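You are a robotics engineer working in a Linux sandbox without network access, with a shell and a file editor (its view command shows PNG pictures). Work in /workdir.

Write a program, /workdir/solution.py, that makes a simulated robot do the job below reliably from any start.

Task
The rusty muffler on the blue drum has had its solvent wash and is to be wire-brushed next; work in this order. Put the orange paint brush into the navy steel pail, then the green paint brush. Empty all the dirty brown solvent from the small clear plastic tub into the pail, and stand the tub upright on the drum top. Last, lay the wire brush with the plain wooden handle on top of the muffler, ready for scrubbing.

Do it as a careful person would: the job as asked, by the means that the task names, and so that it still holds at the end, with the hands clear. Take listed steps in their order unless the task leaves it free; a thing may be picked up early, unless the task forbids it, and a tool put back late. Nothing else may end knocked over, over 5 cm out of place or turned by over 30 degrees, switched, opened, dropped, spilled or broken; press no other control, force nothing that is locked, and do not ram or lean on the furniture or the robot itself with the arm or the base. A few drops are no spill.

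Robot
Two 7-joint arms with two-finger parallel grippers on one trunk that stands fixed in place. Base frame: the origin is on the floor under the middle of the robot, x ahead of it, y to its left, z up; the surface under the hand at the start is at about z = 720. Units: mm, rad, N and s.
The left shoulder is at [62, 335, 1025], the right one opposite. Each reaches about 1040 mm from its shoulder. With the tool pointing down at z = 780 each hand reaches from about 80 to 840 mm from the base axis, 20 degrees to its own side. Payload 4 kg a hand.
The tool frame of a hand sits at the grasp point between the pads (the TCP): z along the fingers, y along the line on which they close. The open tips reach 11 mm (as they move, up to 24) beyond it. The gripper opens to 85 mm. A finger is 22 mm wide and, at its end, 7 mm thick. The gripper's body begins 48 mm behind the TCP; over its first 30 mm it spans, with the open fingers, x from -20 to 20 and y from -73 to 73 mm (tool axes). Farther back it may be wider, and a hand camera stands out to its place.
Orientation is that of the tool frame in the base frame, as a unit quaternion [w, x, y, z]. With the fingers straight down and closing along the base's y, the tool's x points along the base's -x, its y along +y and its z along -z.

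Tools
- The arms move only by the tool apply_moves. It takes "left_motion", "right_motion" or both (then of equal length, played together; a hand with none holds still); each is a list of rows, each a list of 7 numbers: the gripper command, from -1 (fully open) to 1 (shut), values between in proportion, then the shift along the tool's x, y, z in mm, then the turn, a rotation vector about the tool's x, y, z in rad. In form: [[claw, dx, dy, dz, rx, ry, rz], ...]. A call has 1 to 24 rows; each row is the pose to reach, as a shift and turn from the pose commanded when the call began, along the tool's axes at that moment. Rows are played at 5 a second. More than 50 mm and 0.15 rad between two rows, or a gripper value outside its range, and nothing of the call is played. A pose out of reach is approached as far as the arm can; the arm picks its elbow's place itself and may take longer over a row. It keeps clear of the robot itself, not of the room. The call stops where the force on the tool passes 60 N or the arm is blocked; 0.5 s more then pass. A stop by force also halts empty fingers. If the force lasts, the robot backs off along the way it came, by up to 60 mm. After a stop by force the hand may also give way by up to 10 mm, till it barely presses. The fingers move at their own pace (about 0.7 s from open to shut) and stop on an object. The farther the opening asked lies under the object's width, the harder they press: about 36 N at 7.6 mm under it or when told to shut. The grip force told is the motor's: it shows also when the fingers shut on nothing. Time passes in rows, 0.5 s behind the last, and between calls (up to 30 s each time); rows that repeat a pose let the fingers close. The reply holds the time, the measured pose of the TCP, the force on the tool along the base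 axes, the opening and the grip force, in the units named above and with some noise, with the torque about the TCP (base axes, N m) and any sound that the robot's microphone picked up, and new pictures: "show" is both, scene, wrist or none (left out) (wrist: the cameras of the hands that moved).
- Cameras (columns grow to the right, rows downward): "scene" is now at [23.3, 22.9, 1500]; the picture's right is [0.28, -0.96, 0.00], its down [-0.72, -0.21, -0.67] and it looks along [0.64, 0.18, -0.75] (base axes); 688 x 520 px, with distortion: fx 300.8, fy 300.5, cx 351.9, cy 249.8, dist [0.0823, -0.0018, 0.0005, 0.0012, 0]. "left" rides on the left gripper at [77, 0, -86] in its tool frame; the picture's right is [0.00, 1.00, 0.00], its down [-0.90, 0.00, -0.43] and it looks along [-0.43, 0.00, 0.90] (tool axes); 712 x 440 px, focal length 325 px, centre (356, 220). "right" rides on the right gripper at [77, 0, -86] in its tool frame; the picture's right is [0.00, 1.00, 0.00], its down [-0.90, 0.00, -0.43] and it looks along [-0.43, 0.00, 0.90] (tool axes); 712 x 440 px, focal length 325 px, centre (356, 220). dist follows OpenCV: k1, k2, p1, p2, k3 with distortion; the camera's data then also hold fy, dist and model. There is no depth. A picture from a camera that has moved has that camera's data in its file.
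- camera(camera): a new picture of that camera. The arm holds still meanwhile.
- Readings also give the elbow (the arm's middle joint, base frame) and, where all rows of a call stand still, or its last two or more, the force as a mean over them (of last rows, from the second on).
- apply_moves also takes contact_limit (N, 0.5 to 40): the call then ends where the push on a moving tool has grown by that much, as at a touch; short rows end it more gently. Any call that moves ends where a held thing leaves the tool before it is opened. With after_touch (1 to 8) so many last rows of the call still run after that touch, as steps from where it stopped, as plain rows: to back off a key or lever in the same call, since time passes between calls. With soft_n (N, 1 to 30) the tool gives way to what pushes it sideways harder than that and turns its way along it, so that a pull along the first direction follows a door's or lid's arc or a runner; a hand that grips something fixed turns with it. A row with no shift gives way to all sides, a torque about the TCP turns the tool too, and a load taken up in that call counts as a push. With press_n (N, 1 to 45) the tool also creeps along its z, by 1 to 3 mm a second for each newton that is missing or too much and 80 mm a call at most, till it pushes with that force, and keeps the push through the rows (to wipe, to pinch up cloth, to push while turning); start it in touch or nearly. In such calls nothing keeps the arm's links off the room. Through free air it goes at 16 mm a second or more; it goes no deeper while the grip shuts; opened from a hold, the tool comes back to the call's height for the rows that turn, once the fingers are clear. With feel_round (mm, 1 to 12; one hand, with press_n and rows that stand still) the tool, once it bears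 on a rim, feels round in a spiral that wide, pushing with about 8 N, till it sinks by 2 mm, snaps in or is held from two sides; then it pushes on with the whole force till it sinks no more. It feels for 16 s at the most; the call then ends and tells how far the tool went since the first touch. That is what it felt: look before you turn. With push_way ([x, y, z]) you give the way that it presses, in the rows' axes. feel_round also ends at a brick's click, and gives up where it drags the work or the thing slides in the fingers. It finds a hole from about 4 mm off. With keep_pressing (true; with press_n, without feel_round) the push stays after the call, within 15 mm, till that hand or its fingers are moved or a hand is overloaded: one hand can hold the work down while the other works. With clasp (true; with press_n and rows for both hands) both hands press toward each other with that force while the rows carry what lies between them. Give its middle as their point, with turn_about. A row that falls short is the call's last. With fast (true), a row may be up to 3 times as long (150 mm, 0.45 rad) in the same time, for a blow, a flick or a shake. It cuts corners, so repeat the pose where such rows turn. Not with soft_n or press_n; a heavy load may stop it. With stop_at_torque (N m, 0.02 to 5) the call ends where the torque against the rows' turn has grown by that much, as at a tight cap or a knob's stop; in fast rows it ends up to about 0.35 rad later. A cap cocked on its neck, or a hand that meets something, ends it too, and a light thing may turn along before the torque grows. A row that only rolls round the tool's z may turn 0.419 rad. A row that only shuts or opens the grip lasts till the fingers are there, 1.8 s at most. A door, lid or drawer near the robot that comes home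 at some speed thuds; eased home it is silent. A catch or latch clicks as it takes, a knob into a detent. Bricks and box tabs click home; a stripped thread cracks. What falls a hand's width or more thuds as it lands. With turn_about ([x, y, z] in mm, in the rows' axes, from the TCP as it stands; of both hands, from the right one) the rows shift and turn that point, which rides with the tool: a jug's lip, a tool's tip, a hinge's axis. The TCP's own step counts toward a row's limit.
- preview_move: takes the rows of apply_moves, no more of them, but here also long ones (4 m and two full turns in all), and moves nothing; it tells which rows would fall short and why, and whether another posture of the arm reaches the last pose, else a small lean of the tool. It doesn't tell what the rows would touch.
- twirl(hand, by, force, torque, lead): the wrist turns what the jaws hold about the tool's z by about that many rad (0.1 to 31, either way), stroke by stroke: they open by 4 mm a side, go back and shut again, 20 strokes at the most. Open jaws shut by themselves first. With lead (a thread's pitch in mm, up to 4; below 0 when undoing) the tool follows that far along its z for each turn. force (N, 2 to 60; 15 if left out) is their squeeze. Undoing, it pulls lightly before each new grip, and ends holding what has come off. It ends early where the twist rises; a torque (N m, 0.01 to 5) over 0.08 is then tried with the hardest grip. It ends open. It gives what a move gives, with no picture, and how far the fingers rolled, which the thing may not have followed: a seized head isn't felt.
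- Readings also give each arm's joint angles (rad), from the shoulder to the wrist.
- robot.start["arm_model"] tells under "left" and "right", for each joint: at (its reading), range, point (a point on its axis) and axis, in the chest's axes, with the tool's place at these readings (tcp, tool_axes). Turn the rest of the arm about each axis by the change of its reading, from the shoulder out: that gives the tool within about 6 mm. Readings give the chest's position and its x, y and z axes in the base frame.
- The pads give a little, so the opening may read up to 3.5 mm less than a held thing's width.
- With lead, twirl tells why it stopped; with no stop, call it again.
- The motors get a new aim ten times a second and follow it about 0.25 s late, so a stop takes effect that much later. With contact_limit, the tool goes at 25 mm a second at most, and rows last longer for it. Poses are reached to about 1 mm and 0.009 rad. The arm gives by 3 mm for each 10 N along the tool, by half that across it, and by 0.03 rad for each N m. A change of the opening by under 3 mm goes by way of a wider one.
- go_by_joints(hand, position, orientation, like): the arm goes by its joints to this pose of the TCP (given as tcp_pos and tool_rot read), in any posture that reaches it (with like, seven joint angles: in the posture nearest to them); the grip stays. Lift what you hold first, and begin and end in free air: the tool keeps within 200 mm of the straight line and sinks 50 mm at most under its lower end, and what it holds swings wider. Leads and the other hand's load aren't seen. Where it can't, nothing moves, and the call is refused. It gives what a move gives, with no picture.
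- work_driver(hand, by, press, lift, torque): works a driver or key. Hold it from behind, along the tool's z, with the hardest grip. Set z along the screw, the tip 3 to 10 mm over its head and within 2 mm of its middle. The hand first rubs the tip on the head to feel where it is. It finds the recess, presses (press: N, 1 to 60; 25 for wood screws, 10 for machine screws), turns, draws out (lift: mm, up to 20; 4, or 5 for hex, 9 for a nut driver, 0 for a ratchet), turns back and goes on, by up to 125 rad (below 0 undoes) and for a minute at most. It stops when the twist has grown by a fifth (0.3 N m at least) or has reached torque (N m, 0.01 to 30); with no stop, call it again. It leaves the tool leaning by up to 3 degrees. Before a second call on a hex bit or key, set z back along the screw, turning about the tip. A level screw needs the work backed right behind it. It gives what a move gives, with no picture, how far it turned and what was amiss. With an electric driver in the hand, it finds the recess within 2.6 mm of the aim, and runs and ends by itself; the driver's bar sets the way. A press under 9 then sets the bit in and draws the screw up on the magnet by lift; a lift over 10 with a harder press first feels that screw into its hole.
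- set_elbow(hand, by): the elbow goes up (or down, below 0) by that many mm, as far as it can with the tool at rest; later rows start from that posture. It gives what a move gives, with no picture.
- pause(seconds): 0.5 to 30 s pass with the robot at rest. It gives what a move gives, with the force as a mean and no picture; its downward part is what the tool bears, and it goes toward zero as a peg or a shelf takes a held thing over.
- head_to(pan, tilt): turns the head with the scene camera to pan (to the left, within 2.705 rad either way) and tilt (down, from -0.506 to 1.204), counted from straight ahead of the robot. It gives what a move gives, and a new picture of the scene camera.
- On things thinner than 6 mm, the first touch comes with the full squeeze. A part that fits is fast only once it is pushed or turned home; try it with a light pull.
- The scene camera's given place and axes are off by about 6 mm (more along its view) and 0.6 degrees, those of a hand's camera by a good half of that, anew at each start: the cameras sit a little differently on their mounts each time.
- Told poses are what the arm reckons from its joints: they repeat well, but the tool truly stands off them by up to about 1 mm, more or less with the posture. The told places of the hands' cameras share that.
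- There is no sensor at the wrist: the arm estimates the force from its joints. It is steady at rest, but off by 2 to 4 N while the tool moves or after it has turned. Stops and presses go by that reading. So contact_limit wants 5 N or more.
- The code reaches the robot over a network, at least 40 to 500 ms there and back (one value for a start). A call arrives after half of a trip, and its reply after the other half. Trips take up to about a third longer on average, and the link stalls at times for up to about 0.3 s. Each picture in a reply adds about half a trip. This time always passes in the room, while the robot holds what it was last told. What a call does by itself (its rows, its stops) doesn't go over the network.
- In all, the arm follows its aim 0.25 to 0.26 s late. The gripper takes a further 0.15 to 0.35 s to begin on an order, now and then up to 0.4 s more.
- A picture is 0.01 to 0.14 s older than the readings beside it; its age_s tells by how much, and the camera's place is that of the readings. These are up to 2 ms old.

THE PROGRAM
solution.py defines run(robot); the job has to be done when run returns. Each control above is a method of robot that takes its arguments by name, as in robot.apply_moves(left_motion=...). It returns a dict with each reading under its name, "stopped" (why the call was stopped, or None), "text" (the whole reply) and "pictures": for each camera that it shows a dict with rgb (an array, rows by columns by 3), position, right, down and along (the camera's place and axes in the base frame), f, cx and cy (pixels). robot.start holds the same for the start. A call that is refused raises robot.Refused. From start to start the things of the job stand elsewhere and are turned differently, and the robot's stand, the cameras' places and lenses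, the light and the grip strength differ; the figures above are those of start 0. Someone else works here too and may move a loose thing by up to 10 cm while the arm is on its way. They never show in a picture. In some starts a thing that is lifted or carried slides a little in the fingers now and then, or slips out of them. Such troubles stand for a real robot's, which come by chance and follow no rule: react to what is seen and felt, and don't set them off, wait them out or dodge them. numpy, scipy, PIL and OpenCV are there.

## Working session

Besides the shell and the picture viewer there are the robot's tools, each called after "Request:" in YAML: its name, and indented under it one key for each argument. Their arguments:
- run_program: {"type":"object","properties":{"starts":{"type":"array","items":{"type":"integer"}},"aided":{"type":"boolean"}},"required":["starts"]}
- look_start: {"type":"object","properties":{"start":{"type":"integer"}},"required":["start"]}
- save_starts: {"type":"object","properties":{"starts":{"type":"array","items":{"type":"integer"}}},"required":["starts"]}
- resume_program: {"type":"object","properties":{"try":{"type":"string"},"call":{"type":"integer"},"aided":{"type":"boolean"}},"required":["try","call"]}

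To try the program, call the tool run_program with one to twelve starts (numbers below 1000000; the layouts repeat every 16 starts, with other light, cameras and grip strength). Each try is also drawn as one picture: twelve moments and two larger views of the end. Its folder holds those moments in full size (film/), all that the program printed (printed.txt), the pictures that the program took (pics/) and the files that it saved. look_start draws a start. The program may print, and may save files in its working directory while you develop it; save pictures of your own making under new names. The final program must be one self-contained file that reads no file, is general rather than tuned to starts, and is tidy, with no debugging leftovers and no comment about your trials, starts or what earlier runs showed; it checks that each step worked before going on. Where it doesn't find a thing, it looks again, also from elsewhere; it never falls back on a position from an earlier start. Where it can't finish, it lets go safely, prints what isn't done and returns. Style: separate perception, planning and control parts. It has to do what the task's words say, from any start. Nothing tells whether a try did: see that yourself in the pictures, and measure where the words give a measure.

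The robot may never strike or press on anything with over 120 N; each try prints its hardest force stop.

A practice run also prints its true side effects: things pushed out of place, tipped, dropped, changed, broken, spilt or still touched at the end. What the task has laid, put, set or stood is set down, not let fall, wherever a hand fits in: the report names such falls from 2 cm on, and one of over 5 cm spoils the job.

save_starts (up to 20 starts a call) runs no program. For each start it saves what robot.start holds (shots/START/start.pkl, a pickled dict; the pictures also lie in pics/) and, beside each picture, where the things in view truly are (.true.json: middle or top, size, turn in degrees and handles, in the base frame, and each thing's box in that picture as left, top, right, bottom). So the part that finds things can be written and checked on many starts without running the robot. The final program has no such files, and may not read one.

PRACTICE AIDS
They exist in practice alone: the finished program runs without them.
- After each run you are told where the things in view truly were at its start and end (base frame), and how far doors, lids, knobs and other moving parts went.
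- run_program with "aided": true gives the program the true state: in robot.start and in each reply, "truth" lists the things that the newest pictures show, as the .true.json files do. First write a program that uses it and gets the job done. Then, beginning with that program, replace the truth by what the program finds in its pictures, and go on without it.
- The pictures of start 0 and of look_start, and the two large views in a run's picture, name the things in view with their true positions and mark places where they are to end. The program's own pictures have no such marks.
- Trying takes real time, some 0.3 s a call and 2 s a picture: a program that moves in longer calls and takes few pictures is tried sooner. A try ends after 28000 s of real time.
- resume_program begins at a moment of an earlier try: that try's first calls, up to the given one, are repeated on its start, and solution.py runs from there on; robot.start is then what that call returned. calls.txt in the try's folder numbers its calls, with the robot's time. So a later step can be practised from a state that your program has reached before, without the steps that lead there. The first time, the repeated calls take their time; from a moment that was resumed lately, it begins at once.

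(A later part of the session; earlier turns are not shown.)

```bash
cd /workdir; wc -l src/*; cat src/5_job.py
```

```text
  199 src/1_geometry.py
  331 src/2_perception.py
  547 src/3_planning.py
  162 src/4_control.py
  391 src/5_job.py
 1630 total
# ======================================================================================
# The job
# ======================================================================================

ATTEMPTS = 8


class Job:
    """Does the steps and checks them, and keeps track of where the things are."""

    def __init__(self, robot):
        self.robot = robot
        self.hands = {side: Hand(robot, side) for side in ("left", "right")}
        self.arms = [hand.arm for hand in self.hands.values()]
        self.hand = self.hands["left"]  # the one at work
        self.parked = set()
        self.view = None                # the newest overview
        self.seen = {}                  # the newest pose of each outline
        self.doubtful = set()           # the outlines that may have moved since
        self.in_pail = {}               # the spheres of each brush in the pail, in the pail's frame
        self.vain_grips = []            # the tool's poses at which it didn't get hold of a thing
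        self.poured = False             # whether the tub has been tipped out
        self.laid = False               # whether the wire brush has been set down

    @property
    def other_hand(self):
        return self.hands["left" if self.hand.side == "right" else "right"]

    # ---- Looking

    def possible(self, outline, pose):
        """Whether a thing can be at this pose, given where the drum and the muffler are."""
        if outline is TUB:
            return tub_fits(pose, self.seen[DRUM], self.seen[MUFFLER])
        return outline not in WIRE_OUTLINES or off_the_pipe(pose, self.seen[MUFFLER])

    def update(self, view, outline, least_in_sight=0.7):
        """Takes a thing's pose from a view, if it shows there."""
        possible = partial(self.possible, outline)
        pose = locate(view, outline, self.seen.get(outline), 0.4 if outline is DRUM else least_in_sight, possible)
        if pose is None and outline in self.seen:
            pose = locate(view, outline, None, 0.75, possible)
        if pose is not None:
            self.seen[outline] = pose if outline.period else shift(*pose[:3, 3])
            self.doubtful.discard(outline)
        return pose is not None

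    def head_view(self, point):
        sight = np.subtract(point, self.robot.start["pictures"]["scene"]["position"])
        tilt = min(np.arctan2(-sight[2], np.hypot(*sight[:2])), HEAD_TILT_LIMIT)
        reply = self.robot.head_to(pan=float(np.arctan2(sight[1], sight[0])), tilt=float(tilt))
        return View(reply["pictures"]["scene"])

    def view_of(self, hand, point, distance, turns=(0, -30, 30, -60, 60)):
        """Takes the empty hand to where it sees a point, and looks."""
        yaws = hand.arm.bearing_to(shift(*point)) + np.array(turns)
        self.begin(view_options(hand.arm, point, distance, yaws), "there is no view of the place")
        hand.open_to(FULL_OPENING)
        self.view = hand.look()
        return self.view

    def views_for(self, outline):
        """The newest overview, then views of where a thing was last seen, then views from all over its area."""
        if self.view:
            yield self.view
        x0, x1, y0, y1 = outline.area
        if outline not in self.seen:
            self.update(self.head_view(((x0 + x1) / 2, (y0 + y1) / 2, BENCH_Z)), outline)
        places = [self.seen[outline][:3, 3]] * 2 if outline in self.seen else []
        places += [(x0 + (x1 - x0) * x, y0 + (y1 - y0) * y, outline.z)
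                   for x, y in ((0.45, 0.3), (0.45, 0.7), (0.3, 0.5), (0.6, 0.5))]
        for count, place in enumerate(places):
            hand = self.hands["left" if place[1] > 200 else "right"]
            yield self.view_of(hand, place, *((380, (0, -25, 25)) if count % 2 == 0 else (440, (-45, 45, 20))))

    def find(self, *outlines):
        """Looks for a thing that has one of these outlines, and gives its pose."""
        for view in self.views_for(outlines[0]):
            for outline in outlines:
                if self.update(view, outline):
                    self.seen.update(dict.fromkeys(outlines, self.seen[outline]))
                    return self.seen[outline]
        raise Failure(f"the {outlines[0].name} can't be found")

    def pose_of(self, outline):
        """A thing's pose. It is looked for if that is unknown or in doubt."""
        return self.find(outline) if outline in self.doubtful or outline not in self.seen else self.seen[outline]

    def watch(self, outline):
        """Renews a thing's pose with both hands where they are."""
        cameras = self.hand.look, self.other_hand.look, lambda: self.head_view(self.seen[outline][:3, 3])
        if not any(self.update(look(), outline, least_in_sight=0.25) for look in cameras):
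            raise Setback(f"the {outline.name} is out of sight")
        return self.seen[outline]

    def around(self, outline):
        """The spheres of the other things that lie about."""
        return np.vstack([np.zeros((0, 4))] + [placed(self.seen[other], spheres) for other, spheres in SHAPES.items()
                                               if other is not outline and other in self.seen])

    def calibrate(self, hand):
        """Finds how the hand's camera sits, from views of the bench from several sides."""
        side = np.sign(hand.arm.shoulder[1])
        views = []
        for x, aside, yaw, pitch in ((480, 260, -80, 0), (480, 20, -30, 10), (580, 240, 30, 15), (570, 40, 80, 0)):
            pose = viewpoint((x, 110 + side * aside, BENCH_Z), side * yaw, pitch, 400)
            self.begin([Option(hand.arm, [at_height(pose, SAFE_Z)] * 2)], "there is no view of the bench")
            views.append(hand.look())
        hand.correction = mount_correction(views)
        for view in views:
            view.pose = view.told if hand.correction is None else view.told @ hand.correction
        return views

    def survey(self):
        """Calibrates the hands' cameras, and takes a first look at the drum and at the things on the bench."""
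        self.update(View(self.robot.start["pictures"]["scene"]), DRUM)
        views = [view for hand in self.hands.values() for view in self.calibrate(hand)]
        for outline in (PAIL, *OUTLINES.values()):
            any(self.update(view, outline) for view in views[::-1])

    def survey_drum(self):
        """Looks down on the drum and finds the things on it."""
        view = self.view_of(self.hands["right"], self.pose_of(DRUM)[:3, 3] + [-80, -95, 0], 450, (0, -15))
        self.update(view, DRUM)
        self.find(MUFFLER)
        self.update(view, WIRE_BRUSH, least_in_sight=0.55)
        self.find(TUB)

    # ---- Moving

    def park(self, hand):
        """Takes a hand out of the other's way, to where its camera overlooks the bench."""
        if hand not in self.parked:
            side = np.sign(hand.arm.shoulder[1])
            pose = shift(400, 80 + 540 * side, 1140) @ pointing(90 * side, -8)
            hand.swing(pose, hand.arm.postures(pose)[0])
            hand.open_to(FULL_OPENING)
            self.parked.add(hand)

    def begin(self, options, complaint):
        """Chooses an option, and takes its empty hand to the second pose of the path."""
        option = best_from_any_posture(avoiding(options, self.vain_grips))
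        if option is None:
            raise Setback(complaint)
        self.hand = self.hands[option.arm.side]
        self.park(self.other_hand)
        self.parked.discard(self.hand)
        self.hand.swing(option.path[0], option.joints)
        if not close_to(*option.path[:2], 1, 1):
            self.hand.move(option.path[1])
        return option.choice

    def take(self, outline, grasp, opening, widths):
        """Brings the open fingers round a thing, with a fresh look before each stage, and grips it."""
        hand = self.hand
        hand.open_to(opening)
        self.vain_grips.append(self.seen[outline] @ grasp)
        for stage in ("hover", "touch", "trim"):
            pose = locate(hand.look(), outline, self.seen[outline], least_in_sight=0.2)
            if pose is None or not close_to(pose, self.seen[outline], *((40, 15) if stage == "hover" else (20, 8))):
                raise Setback(f"the {outline.name} isn't where it was")
            self.seen[outline] = pose
            if stage == "hover":
                hand.move(backed_off(pose @ grasp, 45), pace=STEADY)
            elif not close_to(hand.pose, pose @ grasp, 2.5, 2) and hand.feel_to(pose @ grasp) > 5:
                raise Setback(f"the fingers met something at the {outline.name}")
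        hand.grip(*widths)
        self.vain_grips.pop()

    def bring(self, target, options_for):
        """Takes the held thing over a target, and after it if it has moved. Gives the poses to finish with."""
        for _ in range(ATTEMPTS):
            planned_for = self.seen[target]
            way = self.hand.best(options_for(planned_for))
            self.hand.move(*way.path[:1 - len(way.choice)], pace=STEADY)
            if close_to(self.watch(target), planned_for, 20, 10):
                return way.choice
        raise Setback(f"the {target.name} doesn't stay in place")

    def stand_down(self):
        """Sets down what is held, frees the fingers and takes the hand up. All that was seen is then in doubt."""
        hand = self.hand
        if hand.holding:
            try:
                hand.put_back()
            except Setback:
                if hand.holding:
                    hand.feel_to(at_height(hand.pose, BENCH_Z + PINCH_DEPTH), GENTLE)
        hand.open_to(hand.asked_opening or min(hand.free_opening, hand.opening + 16))
        hand.rise()
        self.doubt_all()

    def doubt_all(self):
        self.view, self.doubtful = None, set(self.seen) - {DRUM}

    def achieve(self, act, is_done):
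        """Tries a step until a look shows that it is done."""
        for _ in range(ATTEMPTS):
            try:
                act()
                reason = "the result doesn't show"
            except Setback as setback:
                reason = setback
                self.stand_down()
            if is_done():
                return
            self.doubt_all()
            print(f"Trying again: {reason}.")
        raise Failure(reason)

    # ---- The paint brushes

    def inside(self):
        """The spheres of what is in the pail, in its frame."""
        return np.vstack([np.zeros((0, 4)), *self.in_pail.values()])

    def lift_brush(self, brush, grasp, opening):
        """Grips a paint brush and lifts it off the bench. Gives the grasp that it got."""
        outline = OUTLINES[brush]
        self.take(outline, grasp, opening, widths=(8, 34))
        along = (inverse(self.seen[outline]) @ self.hand.pose)[0, 3]
        self.hand.move(shift(z=BRUSH_LIFT) @ self.hand.pose, pace=GENTLE)
        return shift(x=along - grasp[0, 3]) @ grasp

    def free_brush(self, brush, bench):
        """Moves an awkwardly lying paint brush to where it can be taken."""
        outline = OUTLINES[brush]
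        options = brush_freeing_options(self.arms, brush, self.seen[outline], bench, self.inside())
        grasp, opening, place = self.begin(options, f"no hand can get at the {brush.name}")
        down = place @ self.lift_brush(brush, grasp, opening)
        self.hand.move(shift(z=BRUSH_LIFT) @ down, pace=STEADY)
        self.seen[outline] = place
        self.hand.set_down(down, BRUSH_OPENING)

    def take_brush(self, brush):
        """Lifts a paint brush with a grasp that fits into the pail. Gives the grasp."""
        outline = OUTLINES[brush]
        bench = Bench(self.pose_of(PAIL), self.pose_of(DRUM), self.around(outline))
        if not can_take(self.arms, brush, self.pose_of(outline), bench, self.inside()):
            self.free_brush(brush, bench)
        options = brush_pick_options(self.arms, brush, self.seen[outline], bench, self.inside())
        return self.lift_brush(brush, self.begin(options, "no hand can take it to the pail"), BRUSH_OPENING)

    def put_brush(self, brush):
        """Takes a paint brush to the pail and lowers it till its bristles bear on the floor."""
        grasp = self.take_brush(brush)
        hand = self.hand
        finishes = brush_finishes(brush, grasp, self.inside())
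        finish = self.bring(PAIL, lambda pail: brush_carry_options(hand.arm, hand.pose @ inverse(grasp), grasp,
                                                                   pail, finishes))
        hand.move(self.seen[PAIL] @ finish[0], pace=GENTLE)
        for pose in finish[1:-1]:
            pail = self.seen[PAIL]
            if hand.feel_to(pail @ pose, GENTLE) > 15:
                raise Setback("it met something on the way into the pail")
            self.update(hand.look(), PAIL, least_in_sight=0.25)
            if not close_to(self.seen[PAIL], pail, 20, 1):
                raise Setback("the pail has moved")
        if hand.feel_to(self.seen[PAIL] @ finish[-1]) > 25:
            raise Setback("it doesn't get down to the pail's floor")
        hand.let_go(BRUSH_RELEASE)

    def brush_is_in(self, brush):
        """Looks into the pail, and notes how the brush lies there."""
        self.view_of(self.hand, self.seen[PAIL][:3, 3], 300, range(0, 360, 60))
        pail = self.find(PAIL)
        heading = heading_in_pail(self.view, brush, pail)
        if heading is not None:
            self.in_pail[brush] = placed(turn(z=heading) @ brush.rest(), brush.spheres())
            self.seen.pop(OUTLINES[brush], None)
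        return heading is not None

    # ---- The tub

    def top(self):
        """The height that the tub has to keep above, over the pail."""
        return PAIL_RIM_Z + top_of(self.inside())

    def tub_stands(self, arm, hold):
        return tub_stand_options(arm, self.seen[TUB], hold.grasp, self.seen[DRUM], self.around(TUB), self.top())

    def take_tub(self):
        """Lifts the tub off the drum. Gives the hold."""
        pail = self.pose_of(PAIL)
        self.survey_drum()
        grips = tub_grip_options(self.arms, self.seen[TUB], self.top(), self.around(TUB))
        options = followed_by(grips, lambda grip: self.tub_stands(grip.arm, grip.choice) if self.poured
                              else pour_options(grip.arm, grip.choice, pail, self.inside()))
        hold = self.begin(options, "no hand can take the tub where it has to go")
        self.take(TUB, hold.grasp, TUB_OPENING, widths=(1.2, 8))
        lifted, away = tub_lift_path(self.hand.pose, self.top())
        self.hand.move(lifted, pace=GENTLE)
        self.hand.move(away, pace=STEADY)
        return hold

    def pour(self, hold):
        """Tips the tub over one corner into the pail, lets it drain and rights it."""
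        hand = self.hand
        finish = self.bring(PAIL, lambda pail: pour_options(hand.arm, hold, pail, self.inside()))
        path = [self.seen[PAIL] @ pose for pose in finish]
        hand.move(*path[:FLOW_BEGINS + 1], pace=STEADY)
        hand.move(*path[FLOW_BEGINS:FLOW_ENDS + 1], pace=POURING)
        hand.move(*path[FLOW_ENDS:], pace=STEADY)
        self.poured = True
        hand.wait(1.6)
        hand.move(*path[::-1])

    def stand_tub(self, hold):
        hand = self.hand
        way = hand.best(self.tub_stands(hand.arm, hold))
        away, above, down = way.path
        hand.move(away)
        hand.move(above, pace=STEADY)
        self.seen[TUB] = way.choice
        hand.set_down(down, TUB_OPENING)
        hand.move(backed_off(down, 110), pace=STEADY)

    def empty_tub(self):
        hold = self.take_tub()
        if not self.poured:
            self.pour(hold)
        self.stand_tub(hold)

    def tub_is_done(self):
        """Whether a look shows the tub empty and upright on the drum."""
        if self.poured:
            self.survey_drum()
            self.poured = not holds_solvent(self.view, self.seen[TUB])
        return self.poured and stands_upright(self.seen[TUB]) and room_on_drum(self.seen[TUB], self.seen[DRUM]) > -2

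    # ---- The wire brush

    def measure_wire_brush(self):
        """Finds how it lies, from a look straight down and one from aside. Gives the outline that it shows."""
        guess = self.find(*WIRE_OUTLINES)
        hand = self.hand
        above = self.view_of(hand, guess[:3, 3], 350)
        outline, first = locate_any(above, WIRE_OUTLINES, guess, partial(self.possible, WIRE_BRUSH))
        if outline is None:
            raise Setback("the wire brush isn't where it was")
        for place in side_viewpoints(hand.pose, first):
            if best_from_here([Option(hand.arm, [place])], hand.pose, hand.joints):
                hand.move(place)
                pose = wire_brush_in_space(above, first, hand.look())
                if pose is not None:
                    self.seen.update(dict.fromkeys(WIRE_OUTLINES, pose))
                    return outline
        raise Setback("the looks at the wire brush disagree")

    def lay_wire_brush(self):
        """Takes the wire brush by its wood and sets it down on the muffler's box."""
        self.laid = False
        muffler = self.pose_of(MUFFLER)
        self.update(self.view, TUB)
        outline = self.measure_wire_brush()
        grips = wire_grip_options(self.arms, outline, self.seen[outline], self.seen[DRUM], self.around(WIRE_BRUSH))
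        options = followed_by(grips, lambda grip: wire_lay_options(grip.arm, grip.path[-1], grip.choice, muffler))
        hold = self.begin(options, "no hand can take it to the muffler")
        hand = self.hand
        self.take(outline, hold.approach, hold.opening, widths=(8, 46))
        _, rest = self.bring(MUFFLER, lambda muffler: wire_lay_options(hand.arm, hand.pose, hold, muffler))
        hand.set_down(self.seen[MUFFLER] @ rest, WIRE_OPENING)
        self.laid = True

    def wire_brush_is_laid(self):
        """Whether a look shows the wire brush well on the muffler's box, and it didn't just fall there."""
        self.view_of(self.hand, self.seen[MUFFLER][:3, 3], 380)
        aim = shift(*carry(self.find(MUFFLER) @ ON_MUFFLER, [(0, 0, 20)])[0]) @ turn(z=yaw_of(self.seen[WIRE_BRUSH]))
        _, brush = locate_any(self.view, WIRE_OUTLINES, aim, lambda pose: apart(pose, aim)[0] < 110)
        if brush is None:
            return False
        self.seen.update(dict.fromkeys(WIRE_OUTLINES, brush))
        return self.laid and apart(brush, aim)[0] < 75


def run(robot):
    job = Job(robot)
    steps = [(f"put the {brush.name} into the pail", partial(job.put_brush, brush), partial(job.brush_is_in, brush))
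             for brush in (ORANGE, GREEN)]
    steps += [("empty the tub into the pail and stand it on the drum", job.empty_tub, job.tub_is_done),
              ("lay the wire brush on the muffler", job.lay_wire_brush, job.wire_brush_is_laid)]
    try:
        job.survey()
        while steps:
            job.achieve(*steps[0][1:])
            steps.pop(0)
        print("Done.")
    except (Failure, robot.Refused) as failure:
        print(f"Stopped: {failure}. Not done: {'; '.join(step[0] for step in steps)}.")
    with suppress(Failure, robot.Refused):
        job.stand_down()
```

```bash
cd /workdir; cat src/4_*.py; cat dev/lg.sh; cat dev/drop_hook.py; cat dev/build.sh
```

```text
# ======================================================================================
# Control
# ======================================================================================

FULL_OPENING = 85.0
MOST_ROWS = 24
# A pace is the mean mm and degrees for each row.
BRISK, STEADY, GENTLE, CREEPING, POURING = (30, 5.0), (20, 3.0), (6, 1.5), (2, 1.0), (10, 1.6)
TOUCH_FORCE = 6.0
HEAD_TILT_LIMIT = 1.2


class Hand:
    """Moves one hand and keeps its newest readings."""

    def __init__(self, robot, side):
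        self.robot, self.side = robot, side
        self.arm = Arm(robot.start, side)
        self.readings = robot.start
        self.correction = None          # of the camera's pose, once it is known
        self.asked_opening = FULL_OPENING
        self.held_width = None          # the opening on what the fingers hold
        self.free_opening = FULL_OPENING        # the opening before the last grip
        self.trail = []                 # the poses since then

    @property
    def pose(self):
        pose = shift(*self.readings[f"{self.side}_tcp_pos"])
        pose[:3, :3] = Rotation.from_quat(np.roll(self.readings[f"{self.side}_tool_rot"], -1)).as_matrix()
        return pose

    @property
    def joints(self):
        return np.array(self.readings[f"{self.side}_joint angles"])

    @property
    def opening(self):
        return self.readings[f"{self.side}_opening"]

    @property
    def holding(self):
        return self.held_width is not None

    def look(self):
        picture = self.robot.camera(camera=self.side)["pictures"][self.side]
        return View(picture, np.eye(4) if self.correction is None else self.correction, self.opening)

    def best(self, options):
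        """The best of the options from where the arm stands."""
        way = best_from_here(options, self.pose, self.joints)
        if way is None:
            raise Setback(f"the {self.side} arm has no way on from its posture")
        return way

    def _play(self, poses, **limits):
        """Plays one row for each pose. Gives why the call was stopped, or None."""
        steps = inverse(self.pose) @ np.array(poses)
        claw = np.full(len(steps), 1 - 2 * self.asked_opening / FULL_OPENING)
        rows = np.c_[claw, steps[:, :3, 3], Rotation.from_matrix(steps[:, :3, :3]).as_rotvec()].round(5)
        self.readings = self.robot.apply_moves(**{f"{self.side}_motion": rows.tolist()}, **limits)
        stopped = self.readings["stopped"]
        self.trail += poses[:np.add(*apart(np.array(poses), self.pose)).argmin() + 1]
        if self.holding and (self.opening < 0.35 * self.held_width or "left the tool" in (stopped or "")):
            self.held_width = None
            raise Setback("it slipped out of the fingers")
        return stopped

    def _follow(self, path, pace, **limits):
        """Goes through the path's poses, easing in and out of each call. Gives why it was stopped, or None."""
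        keys = np.array([self.pose] + list(path))
        gaps, twists = apart(keys[:-1], keys[1:])
        marks = np.r_[0, np.cumsum(np.maximum(gaps / pace[0], twists / pace[1]) + 1e-6)]
        calls = int(np.ceil(marks[-1] / MOST_ROWS))
        times = np.linspace(0, 1, max(2, int(np.ceil(marks[-1] / calls))) + 1)[1:]
        for call in range(calls):
            places = np.interp((call + times ** 2 * (3 - 2 * times)) / calls * marks[-1], marks, range(len(marks)))
            legs = np.minimum(places.astype(int), len(keys) - 2)
            poses = [blend(keys[leg], keys[leg + 1], place - leg) for leg, place in zip(legs, places)]
            stopped = self._play(poses, **limits)
            if stopped:
                return stopped
            if not close_to(self.pose, poses[-1], 12, 4):
                raise Setback(f"the {self.side} arm fell short")
        return None

    def move(self, *path, pace=BRISK):
        stopped = self._follow(path, pace)
        if stopped:
            raise Setback(stopped)

    def feel_to(self, goal, pace=CREEPING, near=14.0):
        """Creeps to the goal or to a touch, and gives the distance that is left.

        The force reading wanders, so a stop counts as a touch only near the goal, or if the next try gets no farther.
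        """
        left = np.inf
        for _ in range(4):
            stopped = self._follow([goal], pace, contact_limit=TOUCH_FORCE)
            before, left = left, apart(self.pose, goal)[0]
            if not stopped or before - left < 4 or left < near:
                break
        return left

    def swing(self, pose, joints):
        """Takes the empty hand through free air to a pose, in the given posture."""
        self.rise()
        turned = np.roll(Rotation.from_matrix(pose[:3, :3]).as_quat(), 1)
        try:
            self.readings = self.robot.go_by_joints(hand=self.side, position=pose[:3, 3].tolist(),
                                                    orientation=turned.tolist(), like=joints.tolist())
        except self.robot.Refused:
            self.move(pose)
        if not close_to(self.pose, pose, 12, 4):
            raise Setback(f"the {self.side} arm didn't get there")

    def rise(self):
        """Goes up till the fingers are over the pail's rim, and on to the safe height."""
        lift = SAFE_Z - self.pose[2, 3]
        if lift > 10:
            inward = -turn(z=self.arm.bearing_to(self.pose))[:2, 0]
            up = at_height(self.pose, max(self.pose[2, 3], PAIL_RIM_Z + 50))
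            options = [Option(self.arm, [up, shift(*inward * back, lift) @ self.pose], abs(back) / 200)
                       for back in (60, 0, 120, -60)]
            self.move(*(best_from_here(options, self.pose, self.joints) or options[0]).path)

    def open_to(self, opening):
        if opening != self.asked_opening:
            self.asked_opening, self.held_width = opening, None
            self._play([self.pose] * 2)

    def grip(self, narrowest, widest):
        """Shuts the fingers on a thing whose width lies in this range."""
        self.free_opening = self.asked_opening
        self.open_to(0.0)
        self.wait(0.4)
        if not narrowest <= self.opening <= widest:
            raise Setback(f"the fingers shut to {self.opening} mm")
        self.held_width, self.trail = self.opening, [self.pose]

    def let_go(self, opening):
        """Opens the fingers a little and draws them off the thing."""
        self.open_to(opening)
        self.move(self.pose @ shift(z=-25), pace=GENTLE)

    def set_down(self, pose, opening):
        """Lowers the held thing to this pose and on till it bears, and lets go of it there."""
        if self.feel_to(shift(z=-15) @ pose, near=32) < 2:
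            raise Setback("nothing bears it there")
        self.let_go(opening)

    def put_back(self):
        """Takes the held thing back the way it came, and sets it down."""
        origin, *way = self.trail
        self.move(*[pose for pose in way[::-1] if not close_to(pose, origin, 25, 10)], shift(z=25) @ origin,
                  pace=STEADY)
        self.feel_to(origin)
        self.let_go(self.free_opening)

    def wait(self, seconds):
        self._play([self.pose] * round(5 * seconds))


#!/bin/bash
# lg.sh run pattern before after
grep -B${3:-10} -A${4:-5} -m${5:-1} -E "$2" /workdir/runs/$1/log.txt | sed 's/ q \[[^]]*\]//; s/ paint brush//; s/\.0\b//g; s/^ *//; s/stopped in row/row/' | grep -v "^[0-9]* camera" | cut -c1-170

# ---- practice: let go at random points of the carry
_bring=Job.bring
def _bring2(s,target,options_for):
    h=s.hand
    if _S.setdefault('drops',0)<DROPS and h.held_width>8:
        _S['drops']+=1
        rng=np.random.default_rng(int(abs(h.pose[1,3]*h.pose[0,3])*10))
        way=h.best(options_for(s.seen[target]))
        keys=np.array([h.pose]+way.path[:1-len(way.choice)])
        marks=np.r_[0,np.cumsum(apart(keys[:-1],keys[1:])[0])]
        x=np.interp(rng.uniform(*SHARE)*marks[-1],marks,range(len(marks))); k=int(x)
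        p=blend(keys[k],keys[k+1],x-k); tw=rng.uniform(-TILT,TILT,3)
        p=shift(*p[:3,3])@turn(*tw)@shift(*-p[:3,3])@p
        _L('DROP',p[:3,3].round(),tw.round()); print('DROP',p[:3,3].round())
        h.move(*keys[1:k+1],p,pace=STEADY); h.open_to(70.0); h.wait(0.6)
        raise Setback('dropped on purpose')
    return _bring(s,target,options_for)
Job.bring=_bring2
def _run(robot):
    job=Job(robot); job.survey()
    try:
        if WIRE:
            job.survey_drum(); job.achieve(job.lay_wire_brush,job.wire_brush_is_laid)
        else:
            for b in (ORANGE,GREEN):
                _S['drops']=0; job.achieve(partial(job.put_brush,b),partial(job.brush_is_in,b))
        print('Done')
    except Failure as f: print('FAILED',f)
    job.stand_down()
#!/bin/bash
cd /workdir; cat src/*.py > solution.py; [ "$1" = clean ] || cat dev/trace.py >> solution.py; python3 -m py_compile solution.py && wc -l solution.py
```

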